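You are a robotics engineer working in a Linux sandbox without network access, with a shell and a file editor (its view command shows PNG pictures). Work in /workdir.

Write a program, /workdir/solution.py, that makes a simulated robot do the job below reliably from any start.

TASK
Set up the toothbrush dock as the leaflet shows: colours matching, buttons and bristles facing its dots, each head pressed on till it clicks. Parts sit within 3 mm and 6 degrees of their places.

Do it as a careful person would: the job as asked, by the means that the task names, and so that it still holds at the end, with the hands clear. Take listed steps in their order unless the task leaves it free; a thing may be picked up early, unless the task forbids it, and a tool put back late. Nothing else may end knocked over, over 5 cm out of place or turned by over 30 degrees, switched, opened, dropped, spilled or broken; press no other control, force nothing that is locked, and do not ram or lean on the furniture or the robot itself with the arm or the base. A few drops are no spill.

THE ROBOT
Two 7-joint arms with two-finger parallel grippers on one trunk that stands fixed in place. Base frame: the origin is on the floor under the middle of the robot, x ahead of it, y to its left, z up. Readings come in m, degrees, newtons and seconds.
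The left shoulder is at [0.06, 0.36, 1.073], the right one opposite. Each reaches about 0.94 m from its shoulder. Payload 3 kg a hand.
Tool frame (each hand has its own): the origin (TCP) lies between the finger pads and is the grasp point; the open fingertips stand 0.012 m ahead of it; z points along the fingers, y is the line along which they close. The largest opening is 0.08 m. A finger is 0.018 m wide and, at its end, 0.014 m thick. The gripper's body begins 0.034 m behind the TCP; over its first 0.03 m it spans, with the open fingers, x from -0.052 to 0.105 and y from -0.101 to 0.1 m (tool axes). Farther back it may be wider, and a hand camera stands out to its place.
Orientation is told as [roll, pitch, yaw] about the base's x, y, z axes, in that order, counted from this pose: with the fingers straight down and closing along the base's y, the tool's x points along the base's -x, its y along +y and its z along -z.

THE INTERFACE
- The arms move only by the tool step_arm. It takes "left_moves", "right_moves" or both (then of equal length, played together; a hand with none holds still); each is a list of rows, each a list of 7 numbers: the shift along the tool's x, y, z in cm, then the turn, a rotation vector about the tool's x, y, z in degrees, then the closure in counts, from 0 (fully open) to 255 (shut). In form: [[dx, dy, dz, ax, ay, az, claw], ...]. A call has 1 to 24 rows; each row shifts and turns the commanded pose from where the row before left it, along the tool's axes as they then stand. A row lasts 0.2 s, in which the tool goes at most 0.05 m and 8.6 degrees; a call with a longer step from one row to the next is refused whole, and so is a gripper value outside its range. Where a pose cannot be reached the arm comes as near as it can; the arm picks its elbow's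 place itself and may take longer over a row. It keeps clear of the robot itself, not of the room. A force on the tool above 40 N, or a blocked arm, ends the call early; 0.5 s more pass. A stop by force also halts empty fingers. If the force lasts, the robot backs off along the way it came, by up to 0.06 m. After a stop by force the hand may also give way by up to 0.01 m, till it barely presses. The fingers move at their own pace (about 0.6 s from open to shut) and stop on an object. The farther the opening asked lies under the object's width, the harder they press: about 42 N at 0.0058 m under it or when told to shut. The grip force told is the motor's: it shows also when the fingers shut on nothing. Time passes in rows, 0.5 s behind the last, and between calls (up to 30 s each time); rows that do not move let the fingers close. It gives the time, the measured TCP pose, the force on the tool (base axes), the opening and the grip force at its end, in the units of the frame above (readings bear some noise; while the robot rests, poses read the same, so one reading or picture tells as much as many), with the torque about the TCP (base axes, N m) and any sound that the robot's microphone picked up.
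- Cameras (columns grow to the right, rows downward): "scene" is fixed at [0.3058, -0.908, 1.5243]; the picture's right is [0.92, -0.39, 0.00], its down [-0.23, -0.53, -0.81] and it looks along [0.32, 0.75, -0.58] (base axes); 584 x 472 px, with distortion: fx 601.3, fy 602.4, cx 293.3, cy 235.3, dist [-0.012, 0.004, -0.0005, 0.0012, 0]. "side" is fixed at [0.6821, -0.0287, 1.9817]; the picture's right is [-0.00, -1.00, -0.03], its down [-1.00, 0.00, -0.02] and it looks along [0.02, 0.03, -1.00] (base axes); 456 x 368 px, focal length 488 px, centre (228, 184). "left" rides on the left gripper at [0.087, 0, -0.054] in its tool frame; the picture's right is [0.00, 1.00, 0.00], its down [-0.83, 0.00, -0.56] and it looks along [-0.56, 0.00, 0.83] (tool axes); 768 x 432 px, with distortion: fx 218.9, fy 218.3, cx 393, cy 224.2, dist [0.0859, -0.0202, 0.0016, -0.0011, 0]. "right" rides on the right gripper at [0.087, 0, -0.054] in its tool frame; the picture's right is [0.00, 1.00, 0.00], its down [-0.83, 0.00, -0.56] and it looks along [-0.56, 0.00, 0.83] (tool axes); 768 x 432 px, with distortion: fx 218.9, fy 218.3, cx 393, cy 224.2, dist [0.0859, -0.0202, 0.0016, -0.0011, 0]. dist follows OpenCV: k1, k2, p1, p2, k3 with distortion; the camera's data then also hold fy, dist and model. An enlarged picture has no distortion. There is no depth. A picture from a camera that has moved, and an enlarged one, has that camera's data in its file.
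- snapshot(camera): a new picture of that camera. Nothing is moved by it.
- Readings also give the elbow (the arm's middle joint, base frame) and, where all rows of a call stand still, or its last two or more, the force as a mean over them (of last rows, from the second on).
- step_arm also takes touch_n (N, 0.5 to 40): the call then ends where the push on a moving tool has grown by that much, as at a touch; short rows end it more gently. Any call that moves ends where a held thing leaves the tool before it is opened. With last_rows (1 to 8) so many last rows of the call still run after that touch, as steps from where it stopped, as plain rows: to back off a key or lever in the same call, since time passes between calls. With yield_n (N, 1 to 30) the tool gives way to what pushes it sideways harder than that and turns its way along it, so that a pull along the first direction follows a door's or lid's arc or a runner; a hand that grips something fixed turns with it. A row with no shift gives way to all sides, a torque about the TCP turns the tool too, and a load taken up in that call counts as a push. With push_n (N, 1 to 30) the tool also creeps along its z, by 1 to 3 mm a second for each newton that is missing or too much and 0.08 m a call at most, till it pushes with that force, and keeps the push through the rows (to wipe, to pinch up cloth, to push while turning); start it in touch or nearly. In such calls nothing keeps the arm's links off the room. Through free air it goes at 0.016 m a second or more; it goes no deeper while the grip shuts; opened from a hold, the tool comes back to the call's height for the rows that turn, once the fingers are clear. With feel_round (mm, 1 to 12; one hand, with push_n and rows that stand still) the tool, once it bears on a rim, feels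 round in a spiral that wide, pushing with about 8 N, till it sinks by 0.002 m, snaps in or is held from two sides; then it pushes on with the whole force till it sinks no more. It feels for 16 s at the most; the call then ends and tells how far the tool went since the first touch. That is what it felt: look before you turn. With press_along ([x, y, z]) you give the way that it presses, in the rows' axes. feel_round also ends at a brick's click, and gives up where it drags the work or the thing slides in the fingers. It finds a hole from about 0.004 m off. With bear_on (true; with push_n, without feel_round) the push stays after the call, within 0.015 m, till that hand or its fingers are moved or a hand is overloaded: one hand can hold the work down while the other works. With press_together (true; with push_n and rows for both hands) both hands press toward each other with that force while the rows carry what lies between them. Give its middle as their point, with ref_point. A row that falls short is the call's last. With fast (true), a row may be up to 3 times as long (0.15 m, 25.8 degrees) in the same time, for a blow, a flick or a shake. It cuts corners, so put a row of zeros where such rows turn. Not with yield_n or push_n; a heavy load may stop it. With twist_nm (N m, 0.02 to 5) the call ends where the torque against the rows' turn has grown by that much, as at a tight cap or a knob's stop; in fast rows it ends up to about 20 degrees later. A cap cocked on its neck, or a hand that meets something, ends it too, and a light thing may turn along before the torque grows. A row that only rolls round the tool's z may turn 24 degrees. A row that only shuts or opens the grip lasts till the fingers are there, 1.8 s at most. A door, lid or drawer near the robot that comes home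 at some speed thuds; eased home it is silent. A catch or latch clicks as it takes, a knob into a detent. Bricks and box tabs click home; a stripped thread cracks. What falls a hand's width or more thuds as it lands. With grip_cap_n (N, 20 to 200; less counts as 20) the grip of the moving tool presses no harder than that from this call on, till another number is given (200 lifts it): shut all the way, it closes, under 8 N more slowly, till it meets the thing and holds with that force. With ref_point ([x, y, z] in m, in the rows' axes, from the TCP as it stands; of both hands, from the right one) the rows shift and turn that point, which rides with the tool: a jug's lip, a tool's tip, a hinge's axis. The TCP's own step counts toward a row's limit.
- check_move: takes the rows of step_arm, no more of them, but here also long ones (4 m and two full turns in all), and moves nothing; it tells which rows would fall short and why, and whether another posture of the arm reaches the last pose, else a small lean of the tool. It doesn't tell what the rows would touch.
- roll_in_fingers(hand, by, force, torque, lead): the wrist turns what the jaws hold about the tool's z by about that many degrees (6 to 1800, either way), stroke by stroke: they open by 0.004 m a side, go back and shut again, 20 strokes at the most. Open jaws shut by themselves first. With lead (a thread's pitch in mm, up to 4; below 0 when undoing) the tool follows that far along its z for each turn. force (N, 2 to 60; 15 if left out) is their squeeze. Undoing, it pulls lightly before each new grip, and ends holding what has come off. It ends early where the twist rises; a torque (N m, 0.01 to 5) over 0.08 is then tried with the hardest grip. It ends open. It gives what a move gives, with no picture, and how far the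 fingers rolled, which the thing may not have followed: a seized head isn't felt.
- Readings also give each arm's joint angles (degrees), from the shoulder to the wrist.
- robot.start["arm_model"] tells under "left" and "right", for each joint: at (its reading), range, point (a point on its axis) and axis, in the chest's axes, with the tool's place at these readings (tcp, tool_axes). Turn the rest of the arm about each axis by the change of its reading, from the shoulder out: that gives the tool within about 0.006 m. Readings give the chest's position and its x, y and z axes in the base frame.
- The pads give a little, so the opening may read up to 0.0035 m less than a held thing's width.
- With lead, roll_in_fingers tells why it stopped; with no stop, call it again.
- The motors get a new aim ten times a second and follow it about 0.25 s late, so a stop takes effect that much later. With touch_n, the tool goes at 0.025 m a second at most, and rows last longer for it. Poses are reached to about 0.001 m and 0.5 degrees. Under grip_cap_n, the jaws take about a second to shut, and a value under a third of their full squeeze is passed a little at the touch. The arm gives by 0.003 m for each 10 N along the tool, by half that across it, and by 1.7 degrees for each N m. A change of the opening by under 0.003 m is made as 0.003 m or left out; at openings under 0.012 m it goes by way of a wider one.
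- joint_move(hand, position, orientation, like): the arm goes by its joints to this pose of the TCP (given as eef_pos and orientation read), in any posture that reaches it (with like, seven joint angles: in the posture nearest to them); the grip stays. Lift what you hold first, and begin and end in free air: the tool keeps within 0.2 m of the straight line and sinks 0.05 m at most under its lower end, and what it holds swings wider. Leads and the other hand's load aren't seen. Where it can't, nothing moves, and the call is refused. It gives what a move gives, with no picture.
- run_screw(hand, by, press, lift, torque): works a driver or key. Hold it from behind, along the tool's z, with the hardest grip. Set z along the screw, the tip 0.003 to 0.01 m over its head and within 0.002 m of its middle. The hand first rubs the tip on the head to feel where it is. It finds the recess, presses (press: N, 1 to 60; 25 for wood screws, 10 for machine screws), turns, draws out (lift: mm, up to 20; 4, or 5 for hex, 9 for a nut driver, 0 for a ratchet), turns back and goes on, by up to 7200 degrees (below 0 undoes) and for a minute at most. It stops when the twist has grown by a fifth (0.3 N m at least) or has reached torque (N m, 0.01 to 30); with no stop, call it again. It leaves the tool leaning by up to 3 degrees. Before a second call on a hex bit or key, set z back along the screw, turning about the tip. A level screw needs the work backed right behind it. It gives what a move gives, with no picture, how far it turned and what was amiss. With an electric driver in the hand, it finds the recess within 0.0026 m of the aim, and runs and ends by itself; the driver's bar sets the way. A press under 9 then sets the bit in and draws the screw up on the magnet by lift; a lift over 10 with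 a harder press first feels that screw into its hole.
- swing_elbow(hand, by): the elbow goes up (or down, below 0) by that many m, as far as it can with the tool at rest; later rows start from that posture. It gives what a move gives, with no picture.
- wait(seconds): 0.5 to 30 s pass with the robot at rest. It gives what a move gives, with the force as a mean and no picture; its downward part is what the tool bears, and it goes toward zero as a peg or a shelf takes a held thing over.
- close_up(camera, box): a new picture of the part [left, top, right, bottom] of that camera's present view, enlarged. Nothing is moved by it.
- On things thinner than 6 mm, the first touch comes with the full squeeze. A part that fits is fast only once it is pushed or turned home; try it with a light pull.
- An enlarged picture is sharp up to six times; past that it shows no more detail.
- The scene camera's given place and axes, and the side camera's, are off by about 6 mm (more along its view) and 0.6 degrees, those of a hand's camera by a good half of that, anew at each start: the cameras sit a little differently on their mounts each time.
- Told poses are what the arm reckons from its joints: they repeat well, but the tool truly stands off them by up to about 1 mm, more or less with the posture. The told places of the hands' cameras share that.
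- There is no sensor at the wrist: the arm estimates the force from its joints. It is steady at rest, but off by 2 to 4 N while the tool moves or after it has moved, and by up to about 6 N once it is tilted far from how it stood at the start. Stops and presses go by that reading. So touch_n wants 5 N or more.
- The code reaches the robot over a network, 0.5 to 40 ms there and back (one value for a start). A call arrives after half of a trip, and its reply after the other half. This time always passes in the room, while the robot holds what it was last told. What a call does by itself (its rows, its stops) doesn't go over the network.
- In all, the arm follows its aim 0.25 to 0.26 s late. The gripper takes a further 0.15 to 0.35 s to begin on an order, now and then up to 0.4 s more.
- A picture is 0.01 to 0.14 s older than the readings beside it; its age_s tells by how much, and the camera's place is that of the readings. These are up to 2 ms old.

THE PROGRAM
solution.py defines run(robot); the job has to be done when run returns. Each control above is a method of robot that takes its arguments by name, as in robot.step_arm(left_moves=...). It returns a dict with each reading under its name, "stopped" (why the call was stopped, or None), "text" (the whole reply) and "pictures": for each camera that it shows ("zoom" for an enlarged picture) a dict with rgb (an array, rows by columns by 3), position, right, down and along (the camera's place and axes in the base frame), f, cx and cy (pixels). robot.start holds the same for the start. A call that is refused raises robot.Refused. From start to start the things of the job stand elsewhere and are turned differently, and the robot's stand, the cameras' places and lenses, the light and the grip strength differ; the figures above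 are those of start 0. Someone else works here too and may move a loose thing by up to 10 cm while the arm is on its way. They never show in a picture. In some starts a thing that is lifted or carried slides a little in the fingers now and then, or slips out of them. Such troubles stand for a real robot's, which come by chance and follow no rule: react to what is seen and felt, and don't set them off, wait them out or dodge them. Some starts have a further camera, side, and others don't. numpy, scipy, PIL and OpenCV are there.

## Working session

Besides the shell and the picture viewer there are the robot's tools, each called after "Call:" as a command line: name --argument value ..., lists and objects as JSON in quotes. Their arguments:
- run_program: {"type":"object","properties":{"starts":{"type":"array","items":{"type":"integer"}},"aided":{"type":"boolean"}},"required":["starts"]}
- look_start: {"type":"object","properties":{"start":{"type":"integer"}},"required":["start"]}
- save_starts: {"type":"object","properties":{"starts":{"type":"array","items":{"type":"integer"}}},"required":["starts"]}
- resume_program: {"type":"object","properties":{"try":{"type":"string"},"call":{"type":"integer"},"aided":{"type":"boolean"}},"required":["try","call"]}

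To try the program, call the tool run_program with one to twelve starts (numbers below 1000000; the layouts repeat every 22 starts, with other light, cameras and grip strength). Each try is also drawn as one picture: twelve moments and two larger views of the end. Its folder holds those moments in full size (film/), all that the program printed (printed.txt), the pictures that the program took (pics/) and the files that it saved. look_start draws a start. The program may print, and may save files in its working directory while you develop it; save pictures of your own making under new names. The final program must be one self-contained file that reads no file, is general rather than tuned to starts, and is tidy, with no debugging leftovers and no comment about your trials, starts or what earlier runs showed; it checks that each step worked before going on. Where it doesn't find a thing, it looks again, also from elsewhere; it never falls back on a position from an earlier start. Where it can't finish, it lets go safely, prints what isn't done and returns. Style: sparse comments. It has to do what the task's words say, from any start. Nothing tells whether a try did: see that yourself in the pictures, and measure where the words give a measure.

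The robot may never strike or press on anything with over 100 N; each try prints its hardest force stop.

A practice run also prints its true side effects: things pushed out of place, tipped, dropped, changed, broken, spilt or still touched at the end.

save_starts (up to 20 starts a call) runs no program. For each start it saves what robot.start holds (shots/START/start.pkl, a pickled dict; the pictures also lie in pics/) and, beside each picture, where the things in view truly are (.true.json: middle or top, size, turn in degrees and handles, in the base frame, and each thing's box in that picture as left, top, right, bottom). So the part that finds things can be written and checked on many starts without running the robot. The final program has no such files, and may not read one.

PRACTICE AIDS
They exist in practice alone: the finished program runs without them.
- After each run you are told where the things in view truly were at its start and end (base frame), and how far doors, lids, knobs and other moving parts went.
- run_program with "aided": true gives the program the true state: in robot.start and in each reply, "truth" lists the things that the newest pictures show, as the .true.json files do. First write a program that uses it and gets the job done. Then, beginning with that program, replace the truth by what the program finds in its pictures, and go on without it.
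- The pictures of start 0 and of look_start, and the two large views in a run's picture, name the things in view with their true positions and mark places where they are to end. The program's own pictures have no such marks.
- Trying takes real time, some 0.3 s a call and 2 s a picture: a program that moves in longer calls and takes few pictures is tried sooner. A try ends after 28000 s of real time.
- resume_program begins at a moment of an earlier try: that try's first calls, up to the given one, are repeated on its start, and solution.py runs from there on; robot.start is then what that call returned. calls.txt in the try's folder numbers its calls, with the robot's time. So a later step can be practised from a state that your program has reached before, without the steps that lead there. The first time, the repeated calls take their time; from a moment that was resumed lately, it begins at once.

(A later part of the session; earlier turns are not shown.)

Call:
run_program --starts '[72,76,82,46,53,63,78,30,33,39,40,58]' --aided true

```text
start 72: the program ran to its end; ended at 636 s after 366 calls; force stops 0; side effects: none; picture: runs/027_start72/film.png
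truly, at the start (base frame, m): toothbrush dock middle [0.737, 0.02, 0.755], turned -33.0 degrees; blue toothbrush handle middle [0.752, 0.377, 0.82], turned -79.0 degrees; blue marker ring middle [0.628, -0.323, 0.75], turned -13.0 degrees; pink toothbrush handle middle [0.643, 0.291, 0.82], turned -144.0 degrees; pink marker ring middle [0.653, -0.425, 0.744], turned -148.0 degrees; green toothbrush handle middle [0.726, 0.27, 0.82], turned -94.0 degrees; green marker ring middle [0.655, -0.218, 0.75], turned -90.0 degrees; orange toothbrush handle middle [0.669, 0.397, 0.82], turned -54.0 degrees; orange marker ring middle [0.692, -0.332, 0.75], turned -117.0 degrees; sand timer middle [0.821, 0.304, 0.791], turned -104.0 degrees; brush head middle [0.773, -0.218, 0.792], turned -110.0 degrees; brush head middle [0.773, -0.267, 0.792], turned -75.0 degrees; brush head middle [0.773, -0.315, 0.792], turned -55.0 degrees; brush head middle [0.773, -0.362, 0.792], turned -100.0 degrees; brush head tray middle [0.715, -0.29, 0.753], turned -90.0 degrees; clothes airer middle [0.5, 1.0, 0.649], turned -90.0 degrees
truly, at the end (base frame, m): toothbrush dock middle [0.669, 0.029, 0.755], turned 90.0 degrees; blue toothbrush handle middle [0.664, -0.067, 0.822], turned 90.0 degrees; blue marker ring middle [0.664, -0.067, 0.87], turned 7.0 degrees; pink toothbrush handle middle [0.663, -0.019, 0.822], turned 90.0 degrees; pink marker ring middle [0.663, -0.019, 0.87], turned -108.0 degrees; green toothbrush handle middle [0.663, 0.029, 0.822], turned 89.0 degrees; green marker ring middle [0.663, 0.029, 0.87], turned -77.0 degrees; orange toothbrush handle middle [0.663, 0.078, 0.822], turned 89.0 degrees; orange marker ring middle [0.663, 0.078, 0.87], turned -87.0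 degrees; sand timer middle [0.663, 0.125, 0.793], turned -134.0 degrees; brush head middle [0.665, 0.078, 0.917], turned 90.0 degrees; brush head middle [0.665, 0.029, 0.918], turned 91.0 degrees; brush head middle [0.665, -0.019, 0.917], turned 91.0 degrees; brush head middle [0.666, -0.067, 0.918], turned 91.0 degrees; brush head tray middle [0.715, -0.29, 0.753], turned -90.0 degrees; handle tray middle [0.739, 0.324, 0.753], turned -104.0 degrees
The dock is set up.
calls 366 pics 70 real 698 cpu 47 elbows (0.394, 6) (-0.388, 34)

start 76: the program ran to its end; ended at 630 s after 360 calls; force stops 0; side effects: none; picture: runs/027_start76/film.png
truly, at the start (base frame, m): toothbrush dock middle [0.707, 0.033, 0.755], turned 153.0 degrees; blue toothbrush handle middle [0.746, 0.386, 0.82], turned -72.0 degrees; blue marker ring middle [0.595, -0.206, 0.75], turned -112.0 degrees; pink toothbrush handle middle [0.648, 0.288, 0.82], turned -137.0 degrees; pink marker ring middle [0.714, -0.31, 0.75], turned 16.0 degrees; green toothbrush handle middle [0.732, 0.277, 0.82], turned -87.0 degrees; green marker ring middle [0.655, -0.168, 0.75], turned -90.0 degrees; orange toothbrush handle middle [0.662, 0.397, 0.82], turned -47.0 degrees; orange marker ring middle [0.606, -0.247, 0.75], turned 17.0 degrees; sand timer middle [0.823, 0.32, 0.791], turned -97.0 degrees; brush head middle [0.773, -0.168, 0.792], turned -110.0 degrees; brush head middle [0.773, -0.217, 0.792], turned -75.0 degrees; brush head middle [0.773, -0.265, 0.792], turned -55.0 degrees; brush head middle [0.773, -0.312, 0.792], turned -100.0 degrees; brush head tray middle [0.715, -0.24, 0.753], turned -90.0 degrees; clothes airer middle [0.5, 1.05, 0.649], turned -90.0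 degrees
truly, at the end (base frame, m): toothbrush dock middle [0.641, 0.04, 0.755], turned 90.0 degrees; blue toothbrush handle middle [0.635, -0.056, 0.822], turned 90.0 degrees; blue marker ring middle [0.636, -0.056, 0.87], turned -62.0 degrees; pink toothbrush handle middle [0.636, -0.008, 0.822], turned 90.0 degrees; pink marker ring middle [0.636, -0.008, 0.87], turned 56.0 degrees; green toothbrush handle middle [0.635, 0.041, 0.822], turned 90.0 degrees; green marker ring middle [0.636, 0.041, 0.87], turned -70.0 degrees; orange toothbrush handle middle [0.635, 0.088, 0.822], turned 91.0 degrees; orange marker ring middle [0.634, 0.088, 0.87], turned 67.0 degrees; sand timer middle [0.635, 0.136, 0.793], turned -127.0 degrees; brush head middle [0.637, 0.088, 0.917], turned 90.0 degrees; brush head middle [0.637, 0.041, 0.919], turned 90.0 degrees; brush head middle [0.638, -0.008, 0.918], turned 91.0 degrees; brush head middle [0.637, -0.055, 0.917], turned 90.0 degrees; handle tray middle [0.739, 0.331, 0.753], turned -97.0 degrees; brush head tray middle [0.715, -0.24, 0.753], turned -90.0 degrees
The dock is set up.
calls 360 pics 70 real 709 cpu 53 elbows (0.395, 6) (-0.372, 34)

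start 82: the program ran to its end; ended at 657 s after 368 calls; force stops 0; side effects: none; picture: runs/027_start82/film.png
truly, at the start (base frame, m): toothbrush dock middle [0.784, -0.007, 0.755], turned -18.0 degrees; blue toothbrush handle middle [0.775, 0.324, 0.82], turned -76.0 degrees; blue marker ring middle [0.668, -0.321, 0.75], turned 55.0 degrees; pink toothbrush handle middle [0.671, 0.232, 0.82], turned -141.0 degrees; pink marker ring middle [0.751, -0.31, 0.75], turned -43.0 degrees; green toothbrush handle middle [0.754, 0.216, 0.82], turned -91.0 degrees; green marker ring middle [0.704, -0.219, 0.75], turned -87.0 degrees; orange toothbrush handle middle [0.692, 0.34, 0.82], turned -51.0 degrees; orange marker ring middle [0.776, -0.255, 0.75], turned 91.0 degrees; sand timer middle [0.848, 0.254, 0.791], turned -101.0 degrees; brush head middle [0.822, -0.211, 0.792], turned -107.0 degrees; brush head middle [0.825, -0.26, 0.792], turned -72.0 degrees; brush head middle [0.828, -0.308, 0.792], turned -52.0 degrees; brush head middle [0.83, -0.355, 0.792], turned -97.0 degrees; brush head tray middle [0.768, -0.287, 0.753], turned -87.0 degrees; clothes airer middle [0.55, 1.0, 0.649], turned -90.0 degrees
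truly, at the end (base frame, m): toothbrush dock middle [0.671, -0.001, 0.755], turned 90.0 degrees; blue toothbrush handle middle [0.664, -0.097, 0.822], turned 90.0 degrees; blue marker ring middle [0.664, -0.097, 0.87], turned 76.0 degrees; pink toothbrush handle middle [0.664, -0.05, 0.822], turned 90.0 degrees; pink marker ring middle [0.664, -0.049, 0.87], turned -2.0 degrees; green toothbrush handle middle [0.664, -0.002, 0.822], turned 90.0 degrees; green marker ring middle [0.664, -0.002, 0.87], turned -67.0 degrees; orange toothbrush handle middle [0.664, 0.047, 0.822], turned 90.0 degrees; orange marker ring middle [0.664, 0.047, 0.87], turned 110.0 degrees; sand timer middle [0.665, 0.095, 0.793], turned -131.0 degrees; brush head middle [0.666, 0.047, 0.917], turned 91.0 degrees; brush head middle [0.666, -0.002, 0.918], turned 91.0 degrees; brush head middle [0.666, -0.05, 0.918], turned 90.0 degrees; brush head middle [0.667, -0.097, 0.917], turned 91.0 degrees
The dock is set up.
calls 368 pics 71 real 708 cpu 50 elbows (0.394, 6) (-0.416, 34)

start 46: the program ran to its end; ended at 648 s after 372 calls; force stops 0; side effects: none; picture: runs/027_start46/film.png
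truly, at the start (base frame, m): toothbrush dock middle [0.756, -0.027, 0.755], turned -53.0 degrees; blue toothbrush handle middle [0.773, 0.374, 0.82], turned -82.0 degrees; blue marker ring middle [0.772, -0.29, 0.75], turned 131.0 degrees; pink toothbrush handle middle [0.659, 0.294, 0.82], turned -147.0 degrees; pink marker ring middle [0.749, -0.43, 0.744], turned -136.0 degrees; green toothbrush handle middle [0.74, 0.269, 0.82], turned -97.0 degrees; green marker ring middle [0.705, -0.218, 0.75], turned -90.0 degrees; orange toothbrush handle middle [0.691, 0.399, 0.82], turned -57.0 degrees; orange marker ring middle [0.645, -0.337, 0.75], turned -81.0 degrees; sand timer middle [0.837, 0.296, 0.791], turned -107.0 degrees; brush head middle [0.823, -0.218, 0.792], turned -110.0 degrees; brush head middle [0.823, -0.267, 0.792], turned -75.0 degrees; brush head middle [0.823, -0.315, 0.792], turned -55.0 degrees; brush head middle [0.823, -0.362, 0.792], turned -100.0 degrees; brush head tray middle [0.765, -0.29, 0.753], turned -90.0 degrees
truly, at the end (base frame, m): toothbrush dock middle [0.681, 0.02, 0.755], turned 90.0 degrees; blue toothbrush handle middle [0.675, -0.077, 0.822], turned 90.0 degrees; blue marker ring middle [0.675, -0.076, 0.87], turned 100.0 degrees; pink toothbrush handle middle [0.675, -0.029, 0.822], turned 90.0 degrees; pink marker ring middle [0.674, -0.029, 0.87], turned -118.0 degrees; green toothbrush handle middle [0.675, 0.02, 0.822], turned 88.0 degrees; green marker ring middle [0.675, 0.02, 0.87], turned -69.0 degrees; orange toothbrush handle middle [0.675, 0.068, 0.822], turned 91.0 degrees; orange marker ring middle [0.675, 0.069, 0.87], turned -48.0 degrees; sand timer middle [0.674, 0.116, 0.793], turned -138.0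 degrees; brush head middle [0.677, 0.068, 0.917], turned 90.0 degrees; brush head middle [0.677, 0.021, 0.919], turned 90.0 degrees; brush head middle [0.677, -0.028, 0.917], turned 91.0 degrees; brush head middle [0.677, -0.076, 0.917], turned 90.0 degrees
The dock is set up.
calls 372 pics 70 real 708 cpu 49 elbows (0.42, 8) (-0.388, 39)

start 53: the program ran to its end; ended at 662 s after 375 calls; force stops 0; side effects: none; picture: runs/027_start53/film.png
truly, at the start (base frame, m): toothbrush dock middle [0.733, -0.098, 0.755], turned 12.0 degrees; blue toothbrush handle middle [0.75, 0.214, 0.82], turned -86.0 degrees; blue marker ring middle [0.616, -0.465, 0.75], turned 120.0 degrees; pink toothbrush handle middle [0.631, 0.142, 0.82], turned -151.0 degrees; pink marker ring middle [0.678, -0.475, 0.75], turned -47.0 degrees; green toothbrush handle middle [0.71, 0.111, 0.82], turned -101.0 degrees; green marker ring middle [0.601, -0.308, 0.75], turned -90.0 degrees; orange toothbrush handle middle [0.67, 0.244, 0.82], turned -61.0 degrees; orange marker ring middle [0.642, -0.386, 0.75], turned -43.0 degrees; sand timer middle [0.809, 0.132, 0.791], turned -111.0 degrees; brush head middle [0.72, -0.308, 0.792], turned -110.0 degrees; brush head middle [0.719, -0.358, 0.792], turned -75.0 degrees; brush head middle [0.719, -0.406, 0.792], turned -55.0 degrees; brush head middle [0.719, -0.453, 0.792], turned -100.0 degrees; brush head tray middle [0.661, -0.381, 0.753], turned -90.0 degrees; clothes airer middle [0.5, 0.9, 0.649], turned -90.0 degrees
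truly, at the end (base frame, m): toothbrush dock middle [0.611, -0.089, 0.755], turned 90.0 degrees; blue toothbrush handle middle [0.606, -0.185, 0.822], turned 90.0 degrees; blue marker ring middle [0.606, -0.185, 0.87], turned 140.0 degrees; pink toothbrush handle middle [0.605, -0.137, 0.822], turned 90.0 degrees; pink marker ring middle [0.605, -0.138, 0.87], turned -16.0 degrees; green toothbrush handle middle [0.605, -0.089, 0.822], turned 90.0 degrees; green marker ring middle [0.605, -0.088, 0.87], turned -69.0 degrees; orange toothbrush handle middle [0.604, -0.041, 0.822], turned 90.0 degrees; orange marker ring middle [0.604, -0.042, 0.87], turned -12.0 degrees; sand timer middle [0.604, 0.007, 0.793], turned -131.0 degrees; brush head middle [0.606, -0.041, 0.919], turned 91.0 degrees; brush head middle [0.607, -0.089, 0.918], turned 91.0 degrees; brush head middle [0.607, -0.137, 0.918], turned 90.0 degrees; brush head middle [0.608, -0.185, 0.917], turned 90.0 degrees; brush head tray middle [0.661, -0.38, 0.753], turned -90.0 degrees
The dock is set up.
calls 375 pics 70 real 719 cpu 51 elbows (0.383, 7) (-0.409, 36)

start 63: the program ran to its end; ended at 652 s after 389 calls; force stops 0; side effects: none; picture: runs/027_start63/film.png
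truly, at the start (base frame, m): toothbrush dock middle [0.741, 0.035, 0.755], turned -14.0 degrees; blue toothbrush handle middle [0.754, 0.39, 0.82], turned -60.0 degrees; blue marker ring middle [0.747, -0.393, 0.75], turned 57.0 degrees; pink toothbrush handle middle [0.679, 0.273, 0.82], turned -125.0 degrees; pink marker ring middle [0.853, -0.371, 0.75], turned -158.0 degrees; green toothbrush handle middle [0.764, 0.281, 0.82], turned -75.0 degrees; green marker ring middle [0.692, -0.224, 0.75], turned -88.0 degrees; orange toothbrush handle middle [0.669, 0.383, 0.82], turned -35.0 degrees; orange marker ring middle [0.732, -0.335, 0.75], turned 18.0 degrees; sand timer middle [0.844, 0.343, 0.791], turned -85.0 degrees; brush head middle [0.81, -0.219, 0.792], turned -108.0 degrees; brush head middle [0.812, -0.268, 0.792], turned -73.0 degrees; brush head middle [0.814, -0.316, 0.792], turned -53.0 degrees; brush head middle [0.815, -0.363, 0.792], turned -98.0 degrees; handle tray middle [0.759, 0.336, 0.753], turned -85.0 degrees; brush head tray middle [0.754, -0.293, 0.753], turned -88.0 degrees
truly, at the end (base frame, m): toothbrush dock middle [0.681, 0.021, 0.755], turned 90.0 degrees; blue toothbrush handle middle [0.674, -0.074, 0.822], turned 90.0 degrees; blue marker ring middle [0.674, -0.074, 0.87], turned 86.0 degrees; pink toothbrush handle middle [0.674, -0.027, 0.822], turned 90.0 degrees; pink marker ring middle [0.674, -0.027, 0.87], turned -130.0 degrees; green toothbrush handle middle [0.674, 0.022, 0.822], turned 90.0 degrees; green marker ring middle [0.674, 0.022, 0.87], turned -98.0 degrees; orange toothbrush handle middle [0.674, 0.07, 0.822], turned 89.0 degrees; orange marker ring middle [0.675, 0.07, 0.87], turned 34.0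 degrees; sand timer middle [0.674, 0.118, 0.793], turned -116.0 degrees; brush head middle [0.676, 0.07, 0.917], turned 89.0 degrees; brush head middle [0.676, -0.027, 0.917], turned 89.0 degrees; brush head middle [0.676, -0.074, 0.918], turned 89.0 degrees; brush head middle [0.676, 0.022, 0.918], turned 89.0 degrees
The dock is set up.
calls 389 pics 73 real 701 cpu 54 elbows (0.372, 375) (-0.432, 31)

start 78: the program ran to its end; ended at 690 s after 379 calls; force stops 0; side effects: none; picture: runs/027_start78/film.png
truly, at the start (base frame, m): toothbrush dock middle [0.742, 0.008, 0.755], turned -115.0 degrees; blue toothbrush handle middle [0.752, 0.395, 0.82], turned -60.0 degrees; blue marker ring middle [0.706, -0.286, 0.75], turned -169.0 degrees; pink toothbrush handle middle [0.677, 0.278, 0.82], turned -125.0 degrees; pink marker ring middle [0.766, -0.32, 0.75], turned 84.0 degrees; green toothbrush handle middle [0.761, 0.285, 0.82], turned -75.0 degrees; green marker ring middle [0.702, -0.221, 0.75], turned -89.0 degrees; orange toothbrush handle middle [0.667, 0.388, 0.82], turned -35.0 degrees; orange marker ring middle [0.652, -0.354, 0.75], turned 66.0 degrees; sand timer middle [0.842, 0.347, 0.791], turned -85.0 degrees; brush head middle [0.82, -0.218, 0.792], turned -109.0 degrees; brush head middle [0.821, -0.267, 0.792], turned -74.0 degrees; brush head middle [0.822, -0.316, 0.792], turned -54.0 degrees; brush head middle [0.823, -0.362, 0.792], turned -99.0 degrees; clothes airer middle [0.55, 1.0, 0.649], turned -90.0 degrees
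truly, at the end (base frame, m): toothbrush dock middle [0.68, 0.02, 0.755], turned 90.0 degrees; blue toothbrush handle middle [0.674, -0.076, 0.822], turned 89.0 degrees; blue marker ring middle [0.673, -0.076, 0.87], turned -149.0 degrees; pink toothbrush handle middle [0.674, -0.028, 0.822], turned 89.0 degrees; pink marker ring middle [0.674, -0.028, 0.87], turned 142.0 degrees; green toothbrush handle middle [0.674, 0.02, 0.822], turned 89.0 degrees; green marker ring middle [0.674, 0.02, 0.87], turned -39.0 degrees; orange toothbrush handle middle [0.673, 0.068, 0.822], turned 90.0 degrees; orange marker ring middle [0.672, 0.068, 0.87], turned 106.0 degrees; sand timer middle [0.674, 0.116, 0.793], turned -116.0 degrees; brush head middle [0.675, 0.068, 0.917], turned 90.0 degrees; brush head middle [0.676, 0.02, 0.918], turned 90.0 degrees; brush head middle [0.675, -0.028, 0.917], turned 91.0 degrees; brush head middle [0.676, -0.076, 0.917], turned 91.0 degrees
The dock is set up.
calls 379 pics 71 real 741 cpu 52 elbows (0.405, 6) (-0.387, 34)

start 30: the program ran to its end; ended at 638 s after 359 calls; force stops 0; side effects: none; picture: runs/027_start30/film.png
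truly, at the start (base frame, m): toothbrush dock middle [0.7, -0.049, 0.755], turned 126.0 degrees; blue toothbrush handle middle [0.727, 0.349, 0.82], turned -67.0 degrees; blue marker ring middle [0.707, -0.476, 0.744], turned 72.0 degrees; pink toothbrush handle middle [0.638, 0.242, 0.82], turned -132.0 degrees; pink marker ring middle [0.596, -0.309, 0.75], turned -58.0 degrees; green toothbrush handle middle [0.723, 0.239, 0.82], turned -82.0 degrees; green marker ring middle [0.655, -0.268, 0.75], turned -90.0 degrees; orange toothbrush handle middle [0.642, 0.352, 0.82], turned -42.0 degrees; orange marker ring middle [0.721, -0.429, 0.75], turned -131.0 degrees; sand timer middle [0.81, 0.291, 0.791], turned -92.0 degrees; brush head middle [0.773, -0.268, 0.792], turned -110.0 degrees; brush head middle [0.773, -0.317, 0.792], turned -75.0 degrees; brush head middle [0.773, -0.365, 0.792], turned -55.0 degrees; brush head middle [0.773, -0.412, 0.792], turned -100.0 degrees; handle tray middle [0.725, 0.294, 0.753], turned -92.0 degrees
truly, at the end (base frame, m): toothbrush dock middle [0.63, -0.03, 0.755], turned 90.0 degrees; blue toothbrush handle middle [0.624, -0.125, 0.822], turned 90.0 degrees; blue marker ring middle [0.624, -0.125, 0.87], turned 101.0 degrees; pink toothbrush handle middle [0.623, -0.078, 0.822], turned 89.0 degrees; pink marker ring middle [0.623, -0.077, 0.87], turned -8.0 degrees; green toothbrush handle middle [0.624, -0.029, 0.822], turned 90.0 degrees; green marker ring middle [0.623, -0.029, 0.87], turned -70.0 degrees; orange toothbrush handle middle [0.624, 0.018, 0.822], turned 90.0 degrees; orange marker ring middle [0.624, 0.019, 0.87], turned -96.0 degrees; sand timer middle [0.624, 0.066, 0.793], turned -122.0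 degrees; brush head middle [0.626, 0.018, 0.917], turned 90.0 degrees; brush head middle [0.625, -0.029, 0.917], turned 90.0 degrees; brush head middle [0.625, -0.078, 0.918], turned 90.0 degrees; brush head middle [0.625, -0.125, 0.918], turned 90.0 degrees; brush head tray middle [0.715, -0.34, 0.753], turned -90.0 degrees; handle tray middle [0.725, 0.294, 0.753], turned -92.0 degrees
The dock is set up.
calls 359 pics 70 real 700 cpu 53 elbows (0.359, 5) (-0.38, 33)

start 33: the program ran to its end; ended at 698 s after 395 calls; force stops 0; side effects: none; picture: runs/027_start33/film.png
truly, at the start (base frame, m): toothbrush dock middle [0.702, -0.11, 0.755], turned -38.0 degrees; blue toothbrush handle middle [0.737, 0.245, 0.82], turned -61.0 degrees; blue marker ring middle [0.697, -0.47, 0.75], turned 138.0 degrees; pink toothbrush handle middle [0.659, 0.13, 0.82], turned -126.0 degrees; pink marker ring middle [0.676, -0.532, 0.744], turned -111.0 degrees; green toothbrush handle middle [0.744, 0.136, 0.82], turned -76.0 degrees; green marker ring middle [0.654, -0.305, 0.75], turned -92.0 degrees; orange toothbrush handle middle [0.652, 0.24, 0.82], turned -36.0 degrees; orange marker ring middle [0.689, -0.414, 0.75], turned 109.0 degrees; sand timer middle [0.826, 0.196, 0.791], turned -86.0 degrees; brush head middle [0.772, -0.308, 0.792], turned -112.0 degrees; brush head middle [0.77, -0.357, 0.792], turned -77.0 degrees; brush head middle [0.769, -0.405, 0.792], turned -57.0 degrees; brush head middle [0.767, -0.452, 0.792], turned -102.0 degrees; handle tray middle [0.741, 0.19, 0.753], turned -86.0 degrees; brush head tray middle [0.711, -0.379, 0.753], turned -92.0 degrees
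truly, at the end (base frame, m): toothbrush dock middle [0.67, -0.083, 0.755], turned 60.0 degrees; blue toothbrush handle middle [0.617, -0.163, 0.822], turned 59.0 degrees; blue marker ring middle [0.617, -0.163, 0.87], turned 168.0 degrees; pink toothbrush handle middle [0.64, -0.122, 0.822], turned 59.0 degrees; pink marker ring middle [0.64, -0.121, 0.87], turned -72.0 degrees; green toothbrush handle middle [0.664, -0.08, 0.822], turned 59.0 degrees; green marker ring middle [0.664, -0.08, 0.87], turned -71.0 degrees; orange toothbrush handle middle [0.688, -0.038, 0.822], turned 59.0 degrees; orange marker ring middle [0.689, -0.038, 0.87], turned 136.0 degrees; sand timer middle [0.713, 0.002, 0.793], turned -137.0 degrees; brush head middle [0.69, -0.039, 0.918], turned 60.0 degrees; brush head middle [0.666, -0.081, 0.918], turned 60.0 degrees; brush head middle [0.642, -0.122, 0.917], turned 60.0 degrees; brush head middle [0.619, -0.164, 0.917], turned 60.0 degrees; brush head tray middle [0.711, -0.378, 0.753], turned -92.0 degrees
Trouble: the pink ring is not where it was.
The dock is set up.
calls 395 pics 78 real 756 cpu 66 elbows (0.358, 198) (-0.377, 33)

start 39: the program ran to its end; ended at 666 s after 375 calls; force stops 0; side effects: none; picture: runs/027_start39/film.png
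truly, at the start (base frame, m): toothbrush dock middle [0.68, -0.132, 0.755], turned 108.0 degrees; blue toothbrush handle middle [0.786, 0.197, 0.82], turned -62.0 degrees; blue marker ring middle [0.717, -0.41, 0.75], turned 31.0 degrees; pink toothbrush handle middle [0.708, 0.082, 0.82], turned -127.0 degrees; pink marker ring middle [0.736, -0.49, 0.75], turned 141.0 degrees; green toothbrush handle middle [0.793, 0.087, 0.82], turned -77.0 degrees; green marker ring middle [0.68, -0.373, 0.75], turned -88.0 degrees; orange toothbrush handle middle [0.701, 0.192, 0.82], turned -37.0 degrees; orange marker ring middle [0.651, -0.538, 0.75], turned 35.0 degrees; sand timer middle [0.874, 0.147, 0.791], turned -87.0 degrees; brush head middle [0.798, -0.367, 0.792], turned -108.0 degrees; brush head middle [0.8, -0.416, 0.792], turned -73.0 degrees; brush head middle [0.802, -0.465, 0.792], turned -53.0 degrees; brush head middle [0.804, -0.512, 0.792], turned -98.0 degrees; brush head tray middle [0.743, -0.442, 0.753], turned -88.0 degrees
truly, at the end (base frame, m): toothbrush dock middle [0.689, -0.115, 0.755], turned 45.0 degrees; blue toothbrush handle middle [0.617, -0.179, 0.822], turned 44.0 degrees; blue marker ring middle [0.617, -0.178, 0.87], turned 55.0 degrees; pink toothbrush handle middle [0.65, -0.144, 0.822], turned 44.0 degrees; pink marker ring middle [0.65, -0.145, 0.87], turned -174.0 degrees; green toothbrush handle middle [0.684, -0.11, 0.822], turned 44.0 degrees; green marker ring middle [0.684, -0.111, 0.87], turned -63.0 degrees; orange toothbrush handle middle [0.718, -0.076, 0.822], turned 46.0 degrees; orange marker ring middle [0.719, -0.077, 0.87], turned 110.0 degrees; sand timer middle [0.753, -0.042, 0.793], turned -161.0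 degrees; brush head middle [0.72, -0.078, 0.917], turned 45.0 degrees; brush head middle [0.686, -0.112, 0.917], turned 45.0 degrees; brush head middle [0.652, -0.146, 0.917], turned 45.0 degrees; brush head middle [0.619, -0.18, 0.918], turned 45.0 degrees; brush head tray middle [0.743, -0.442, 0.753], turned -88.0 degrees
The dock is set up.
calls 375 pics 73 real 723 cpu 55 elbows (0.381, 5) (-0.402, 64)

start 40: the program ran to its end; ended at 783 s after 431 calls; force stops 0; side effects: none; picture: runs/027_start40/film.png
truly, at the start (base frame, m): toothbrush dock middle [0.682, -0.063, 0.755], turned -173.0 degrees; blue toothbrush handle middle [0.745, 0.35, 0.82], turned -61.0 degrees; blue marker ring middle [0.727, -0.319, 0.75], turned -125.0 degrees; pink toothbrush handle middle [0.668, 0.235, 0.82], turned -126.0 degrees; pink marker ring middle [0.662, -0.364, 0.75], turned 138.0 degrees; green toothbrush handle middle [0.753, 0.241, 0.82], turned -76.0 degrees; green marker ring middle [0.664, -0.269, 0.75], turned -92.0 degrees; orange toothbrush handle middle [0.661, 0.345, 0.82], turned -36.0 degrees; orange marker ring middle [0.609, -0.339, 0.75], turned 77.0 degrees; sand timer middle [0.834, 0.301, 0.791], turned -86.0 degrees; brush head middle [0.783, -0.272, 0.792], turned -112.0 degrees; brush head middle [0.781, -0.321, 0.792], turned -77.0 degrees; brush head middle [0.78, -0.369, 0.792], turned -57.0 degrees; brush head middle [0.778, -0.416, 0.792], turned -102.0 degrees; handle tray middle [0.749, 0.296, 0.753], turned -86.0 degrees; brush head tray middle [0.722, -0.343, 0.753], turned -92.0 degrees
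truly, at the end (base frame, m): toothbrush dock middle [0.641, -0.01, 0.755], turned 90.0 degrees; blue toothbrush handle middle [0.636, -0.106, 0.822], turned 91.0 degrees; blue marker ring middle [0.635, -0.106, 0.87], turned -140.0 degrees; pink toothbrush handle middle [0.635, -0.058, 0.822], turned 89.0 degrees; pink marker ring middle [0.635, -0.058, 0.87], turned 169.0 degrees; green toothbrush handle middle [0.634, -0.01, 0.822], turned 91.0 degrees; green marker ring middle [0.634, -0.01, 0.87], turned -71.0 degrees; orange toothbrush handle middle [0.633, 0.037, 0.822], turned 90.0 degrees; orange marker ring middle [0.634, 0.037, 0.87], turned 118.0 degrees; sand timer middle [0.634, 0.086, 0.793], turned -117.0 degrees; brush head middle [0.635, 0.037, 0.917], turned 90.0 degrees; brush head middle [0.636, -0.01, 0.918], turned 90.0 degrees; brush head middle [0.637, -0.058, 0.917], turned 91.0 degrees; brush head middle [0.638, -0.106, 0.917], turned 90.0 degrees; brush head tray middle [0.722, -0.343, 0.753], turned -92.0 degrees
Trouble: the green handle does not sit right.
Trouble: the head slipped out.
The dock is set up.
calls 431 pics 87 real 858 cpu 82 elbows (0.37, 333) (-0.389, 333)

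start 58: the program ran to its end; ended at 761 s after 356 calls; force stops 1, the hardest at 50 N; side effects: none; picture: runs/027_start58/film.png
truly, at the start (base frame, m): toothbrush dock middle [0.722, -0.098, 0.755], turned -46.0 degrees; blue toothbrush handle middle [0.75, 0.272, 0.82], turned -63.0 degrees; blue marker ring middle [0.655, -0.383, 0.75], turned 175.0 degrees; pink toothbrush handle middle [0.669, 0.16, 0.82], turned -128.0 degrees; pink marker ring middle [0.754, -0.529, 0.744], turned 74.0 degrees; green toothbrush handle middle [0.753, 0.162, 0.82], turned -78.0 degrees; green marker ring middle [0.687, -0.296, 0.75], turned -96.0 degrees; orange toothbrush handle middle [0.665, 0.27, 0.82], turned -38.0 degrees; orange marker ring middle [0.647, -0.448, 0.75], turned 146.0 degrees; sand timer middle [0.837, 0.22, 0.791], turned -88.0 degrees; brush head middle [0.805, -0.307, 0.792], turned -116.0 degrees; brush head middle [0.8, -0.356, 0.792], turned -81.0 degrees; brush head middle [0.795, -0.404, 0.792], turned -61.0 degrees; brush head middle [0.79, -0.45, 0.792], turned -106.0 degrees; handle tray middle [0.752, 0.217, 0.753], turned -88.0 degrees; brush head tray middle [0.74, -0.373, 0.753], turned -96.0 degrees
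truly, at the end (base frame, m): toothbrush dock middle [0.699, -0.053, 0.755], turned 60.0 degrees; blue toothbrush handle middle [0.645, -0.132, 0.822], turned 59.0 degrees; blue marker ring middle [0.655, -0.383, 0.75], turned 175.0 degrees; pink toothbrush handle middle [0.67, -0.091, 0.822], turned 58.0 degrees; pink marker ring middle [0.77, -0.583, 0.744], turned 76.0 degrees; green toothbrush handle middle [0.694, -0.05, 0.822], turned 58.0 degrees; green marker ring middle [0.694, -0.05, 0.87], turned -117.0 degrees; orange toothbrush handle middle [0.718, -0.009, 0.822], turned 60.0 degrees; orange marker ring middle [0.718, -0.009, 0.87], turned -175.0 degrees; sand timer middle [0.837, 0.22, 0.791], turned -88.0 degrees; brush head middle [0.805, -0.307, 0.792], turned -116.0 degrees; brush head middle [0.8, -0.356, 0.792], turned -81.0 degrees; brush head middle [0.795, -0.404, 0.792], turned -61.0 degrees; brush head middle [0.79, -0.45, 0.792], turned -106.0 degrees; brush head tray middle [0.74, -0.373, 0.753], turned -96.0 degrees
Trouble: the pink ring is not where it was.
Trouble: the pink ring was not gripped.
Trouble: the pink ring was not gripped.
Trouble: the pink ring was not gripped.
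Trouble: the right hand was stopped on its way.
Trouble: the pink ring was not gripped.
Trouble: the pink ring was not gripped.
Stopped: giving up.
Not done: ring at hole 2, ring at hole 1, head at hole 4, head at hole 3, head at hole 2, head at hole 1, timer at hole 5.
calls 356 pics 85 real 943 cpu 126 elbows (0.364, 201) (-0.373, 30)
```

```bash
cd /workdir && ls runs | tail -15 && ls runs/027_start58 | head -30 && wc -l runs/027_start58/log.txt && cat runs/027_start58/printed.txt | head -50 && cat lg.sh && wc -l src/*
```

```text
026_start34
026_start37
026_start94
027_start30
027_start33
027_start39
027_start40
027_start46
027_start53
027_start58
027_start63
027_start72
027_start76
027_start78
027_start82
calls.txt
film
film.png
log.txt
pics
printed.txt
solution.py
v0048_locate.jpg
v0051_locate.jpg
v0063_locate.jpg
v0068_locate.jpg
v0077_held.jpg
v0080_held.jpg
v0086_verify.jpg
v0091_locate.jpg
v0099_held.jpg
v0102_held.jpg
v0107_verify.jpg
v0112_locate.jpg
v0121_held.jpg
v0124_held.jpg
v0129_verify.jpg
v0134_locate.jpg
v0143_held.jpg
v0146_held.jpg
v0151_verify.jpg
v0156_locate.jpg
v0164_held.jpg
v0167_held.jpg
v0172_verify.jpg
391 runs/027_start58/log.txt
Trouble: the pink ring is not where it was.
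Trouble: the pink ring was not gripped.
Trouble: the pink ring was not gripped.
Trouble: the pink ring was not gripped.
Trouble: the right hand was stopped on its way.
Trouble: the pink ring was not gripped.
Trouble: the pink ring was not gripped.
Stopped: giving up.
Not done: ring at hole 2, ring at hole 1, head at hole 4, head at hole 3, head at hole 2, head at hole 1, timer at hole 5.
calls 356 pics 85 real 943 cpu 126 elbows (0.364, 201) (-0.373, 30)
#!/bin/bash
# lg.sh run from to
grep -v "^\[[0-9]*\]     [a-z]* \(handle\|ring\)\|^\[[0-9]*\]     \(head\|timer\)\|truth.*\(tray\|tub\)\|follow off" runs/$1/log.txt | awk -F'[][]' -v a=${2:-0} -v b=${3:-99999} '$2>=a && $2<=b' | cut -c1-${4:-170}
  244 src/a_base.py
  123 src/b_shapes.py
  254 src/c_vision.py
  303 src/d_scene.py
  212 src/e_plan.py
  448 src/f_job.py
 1584 total
```

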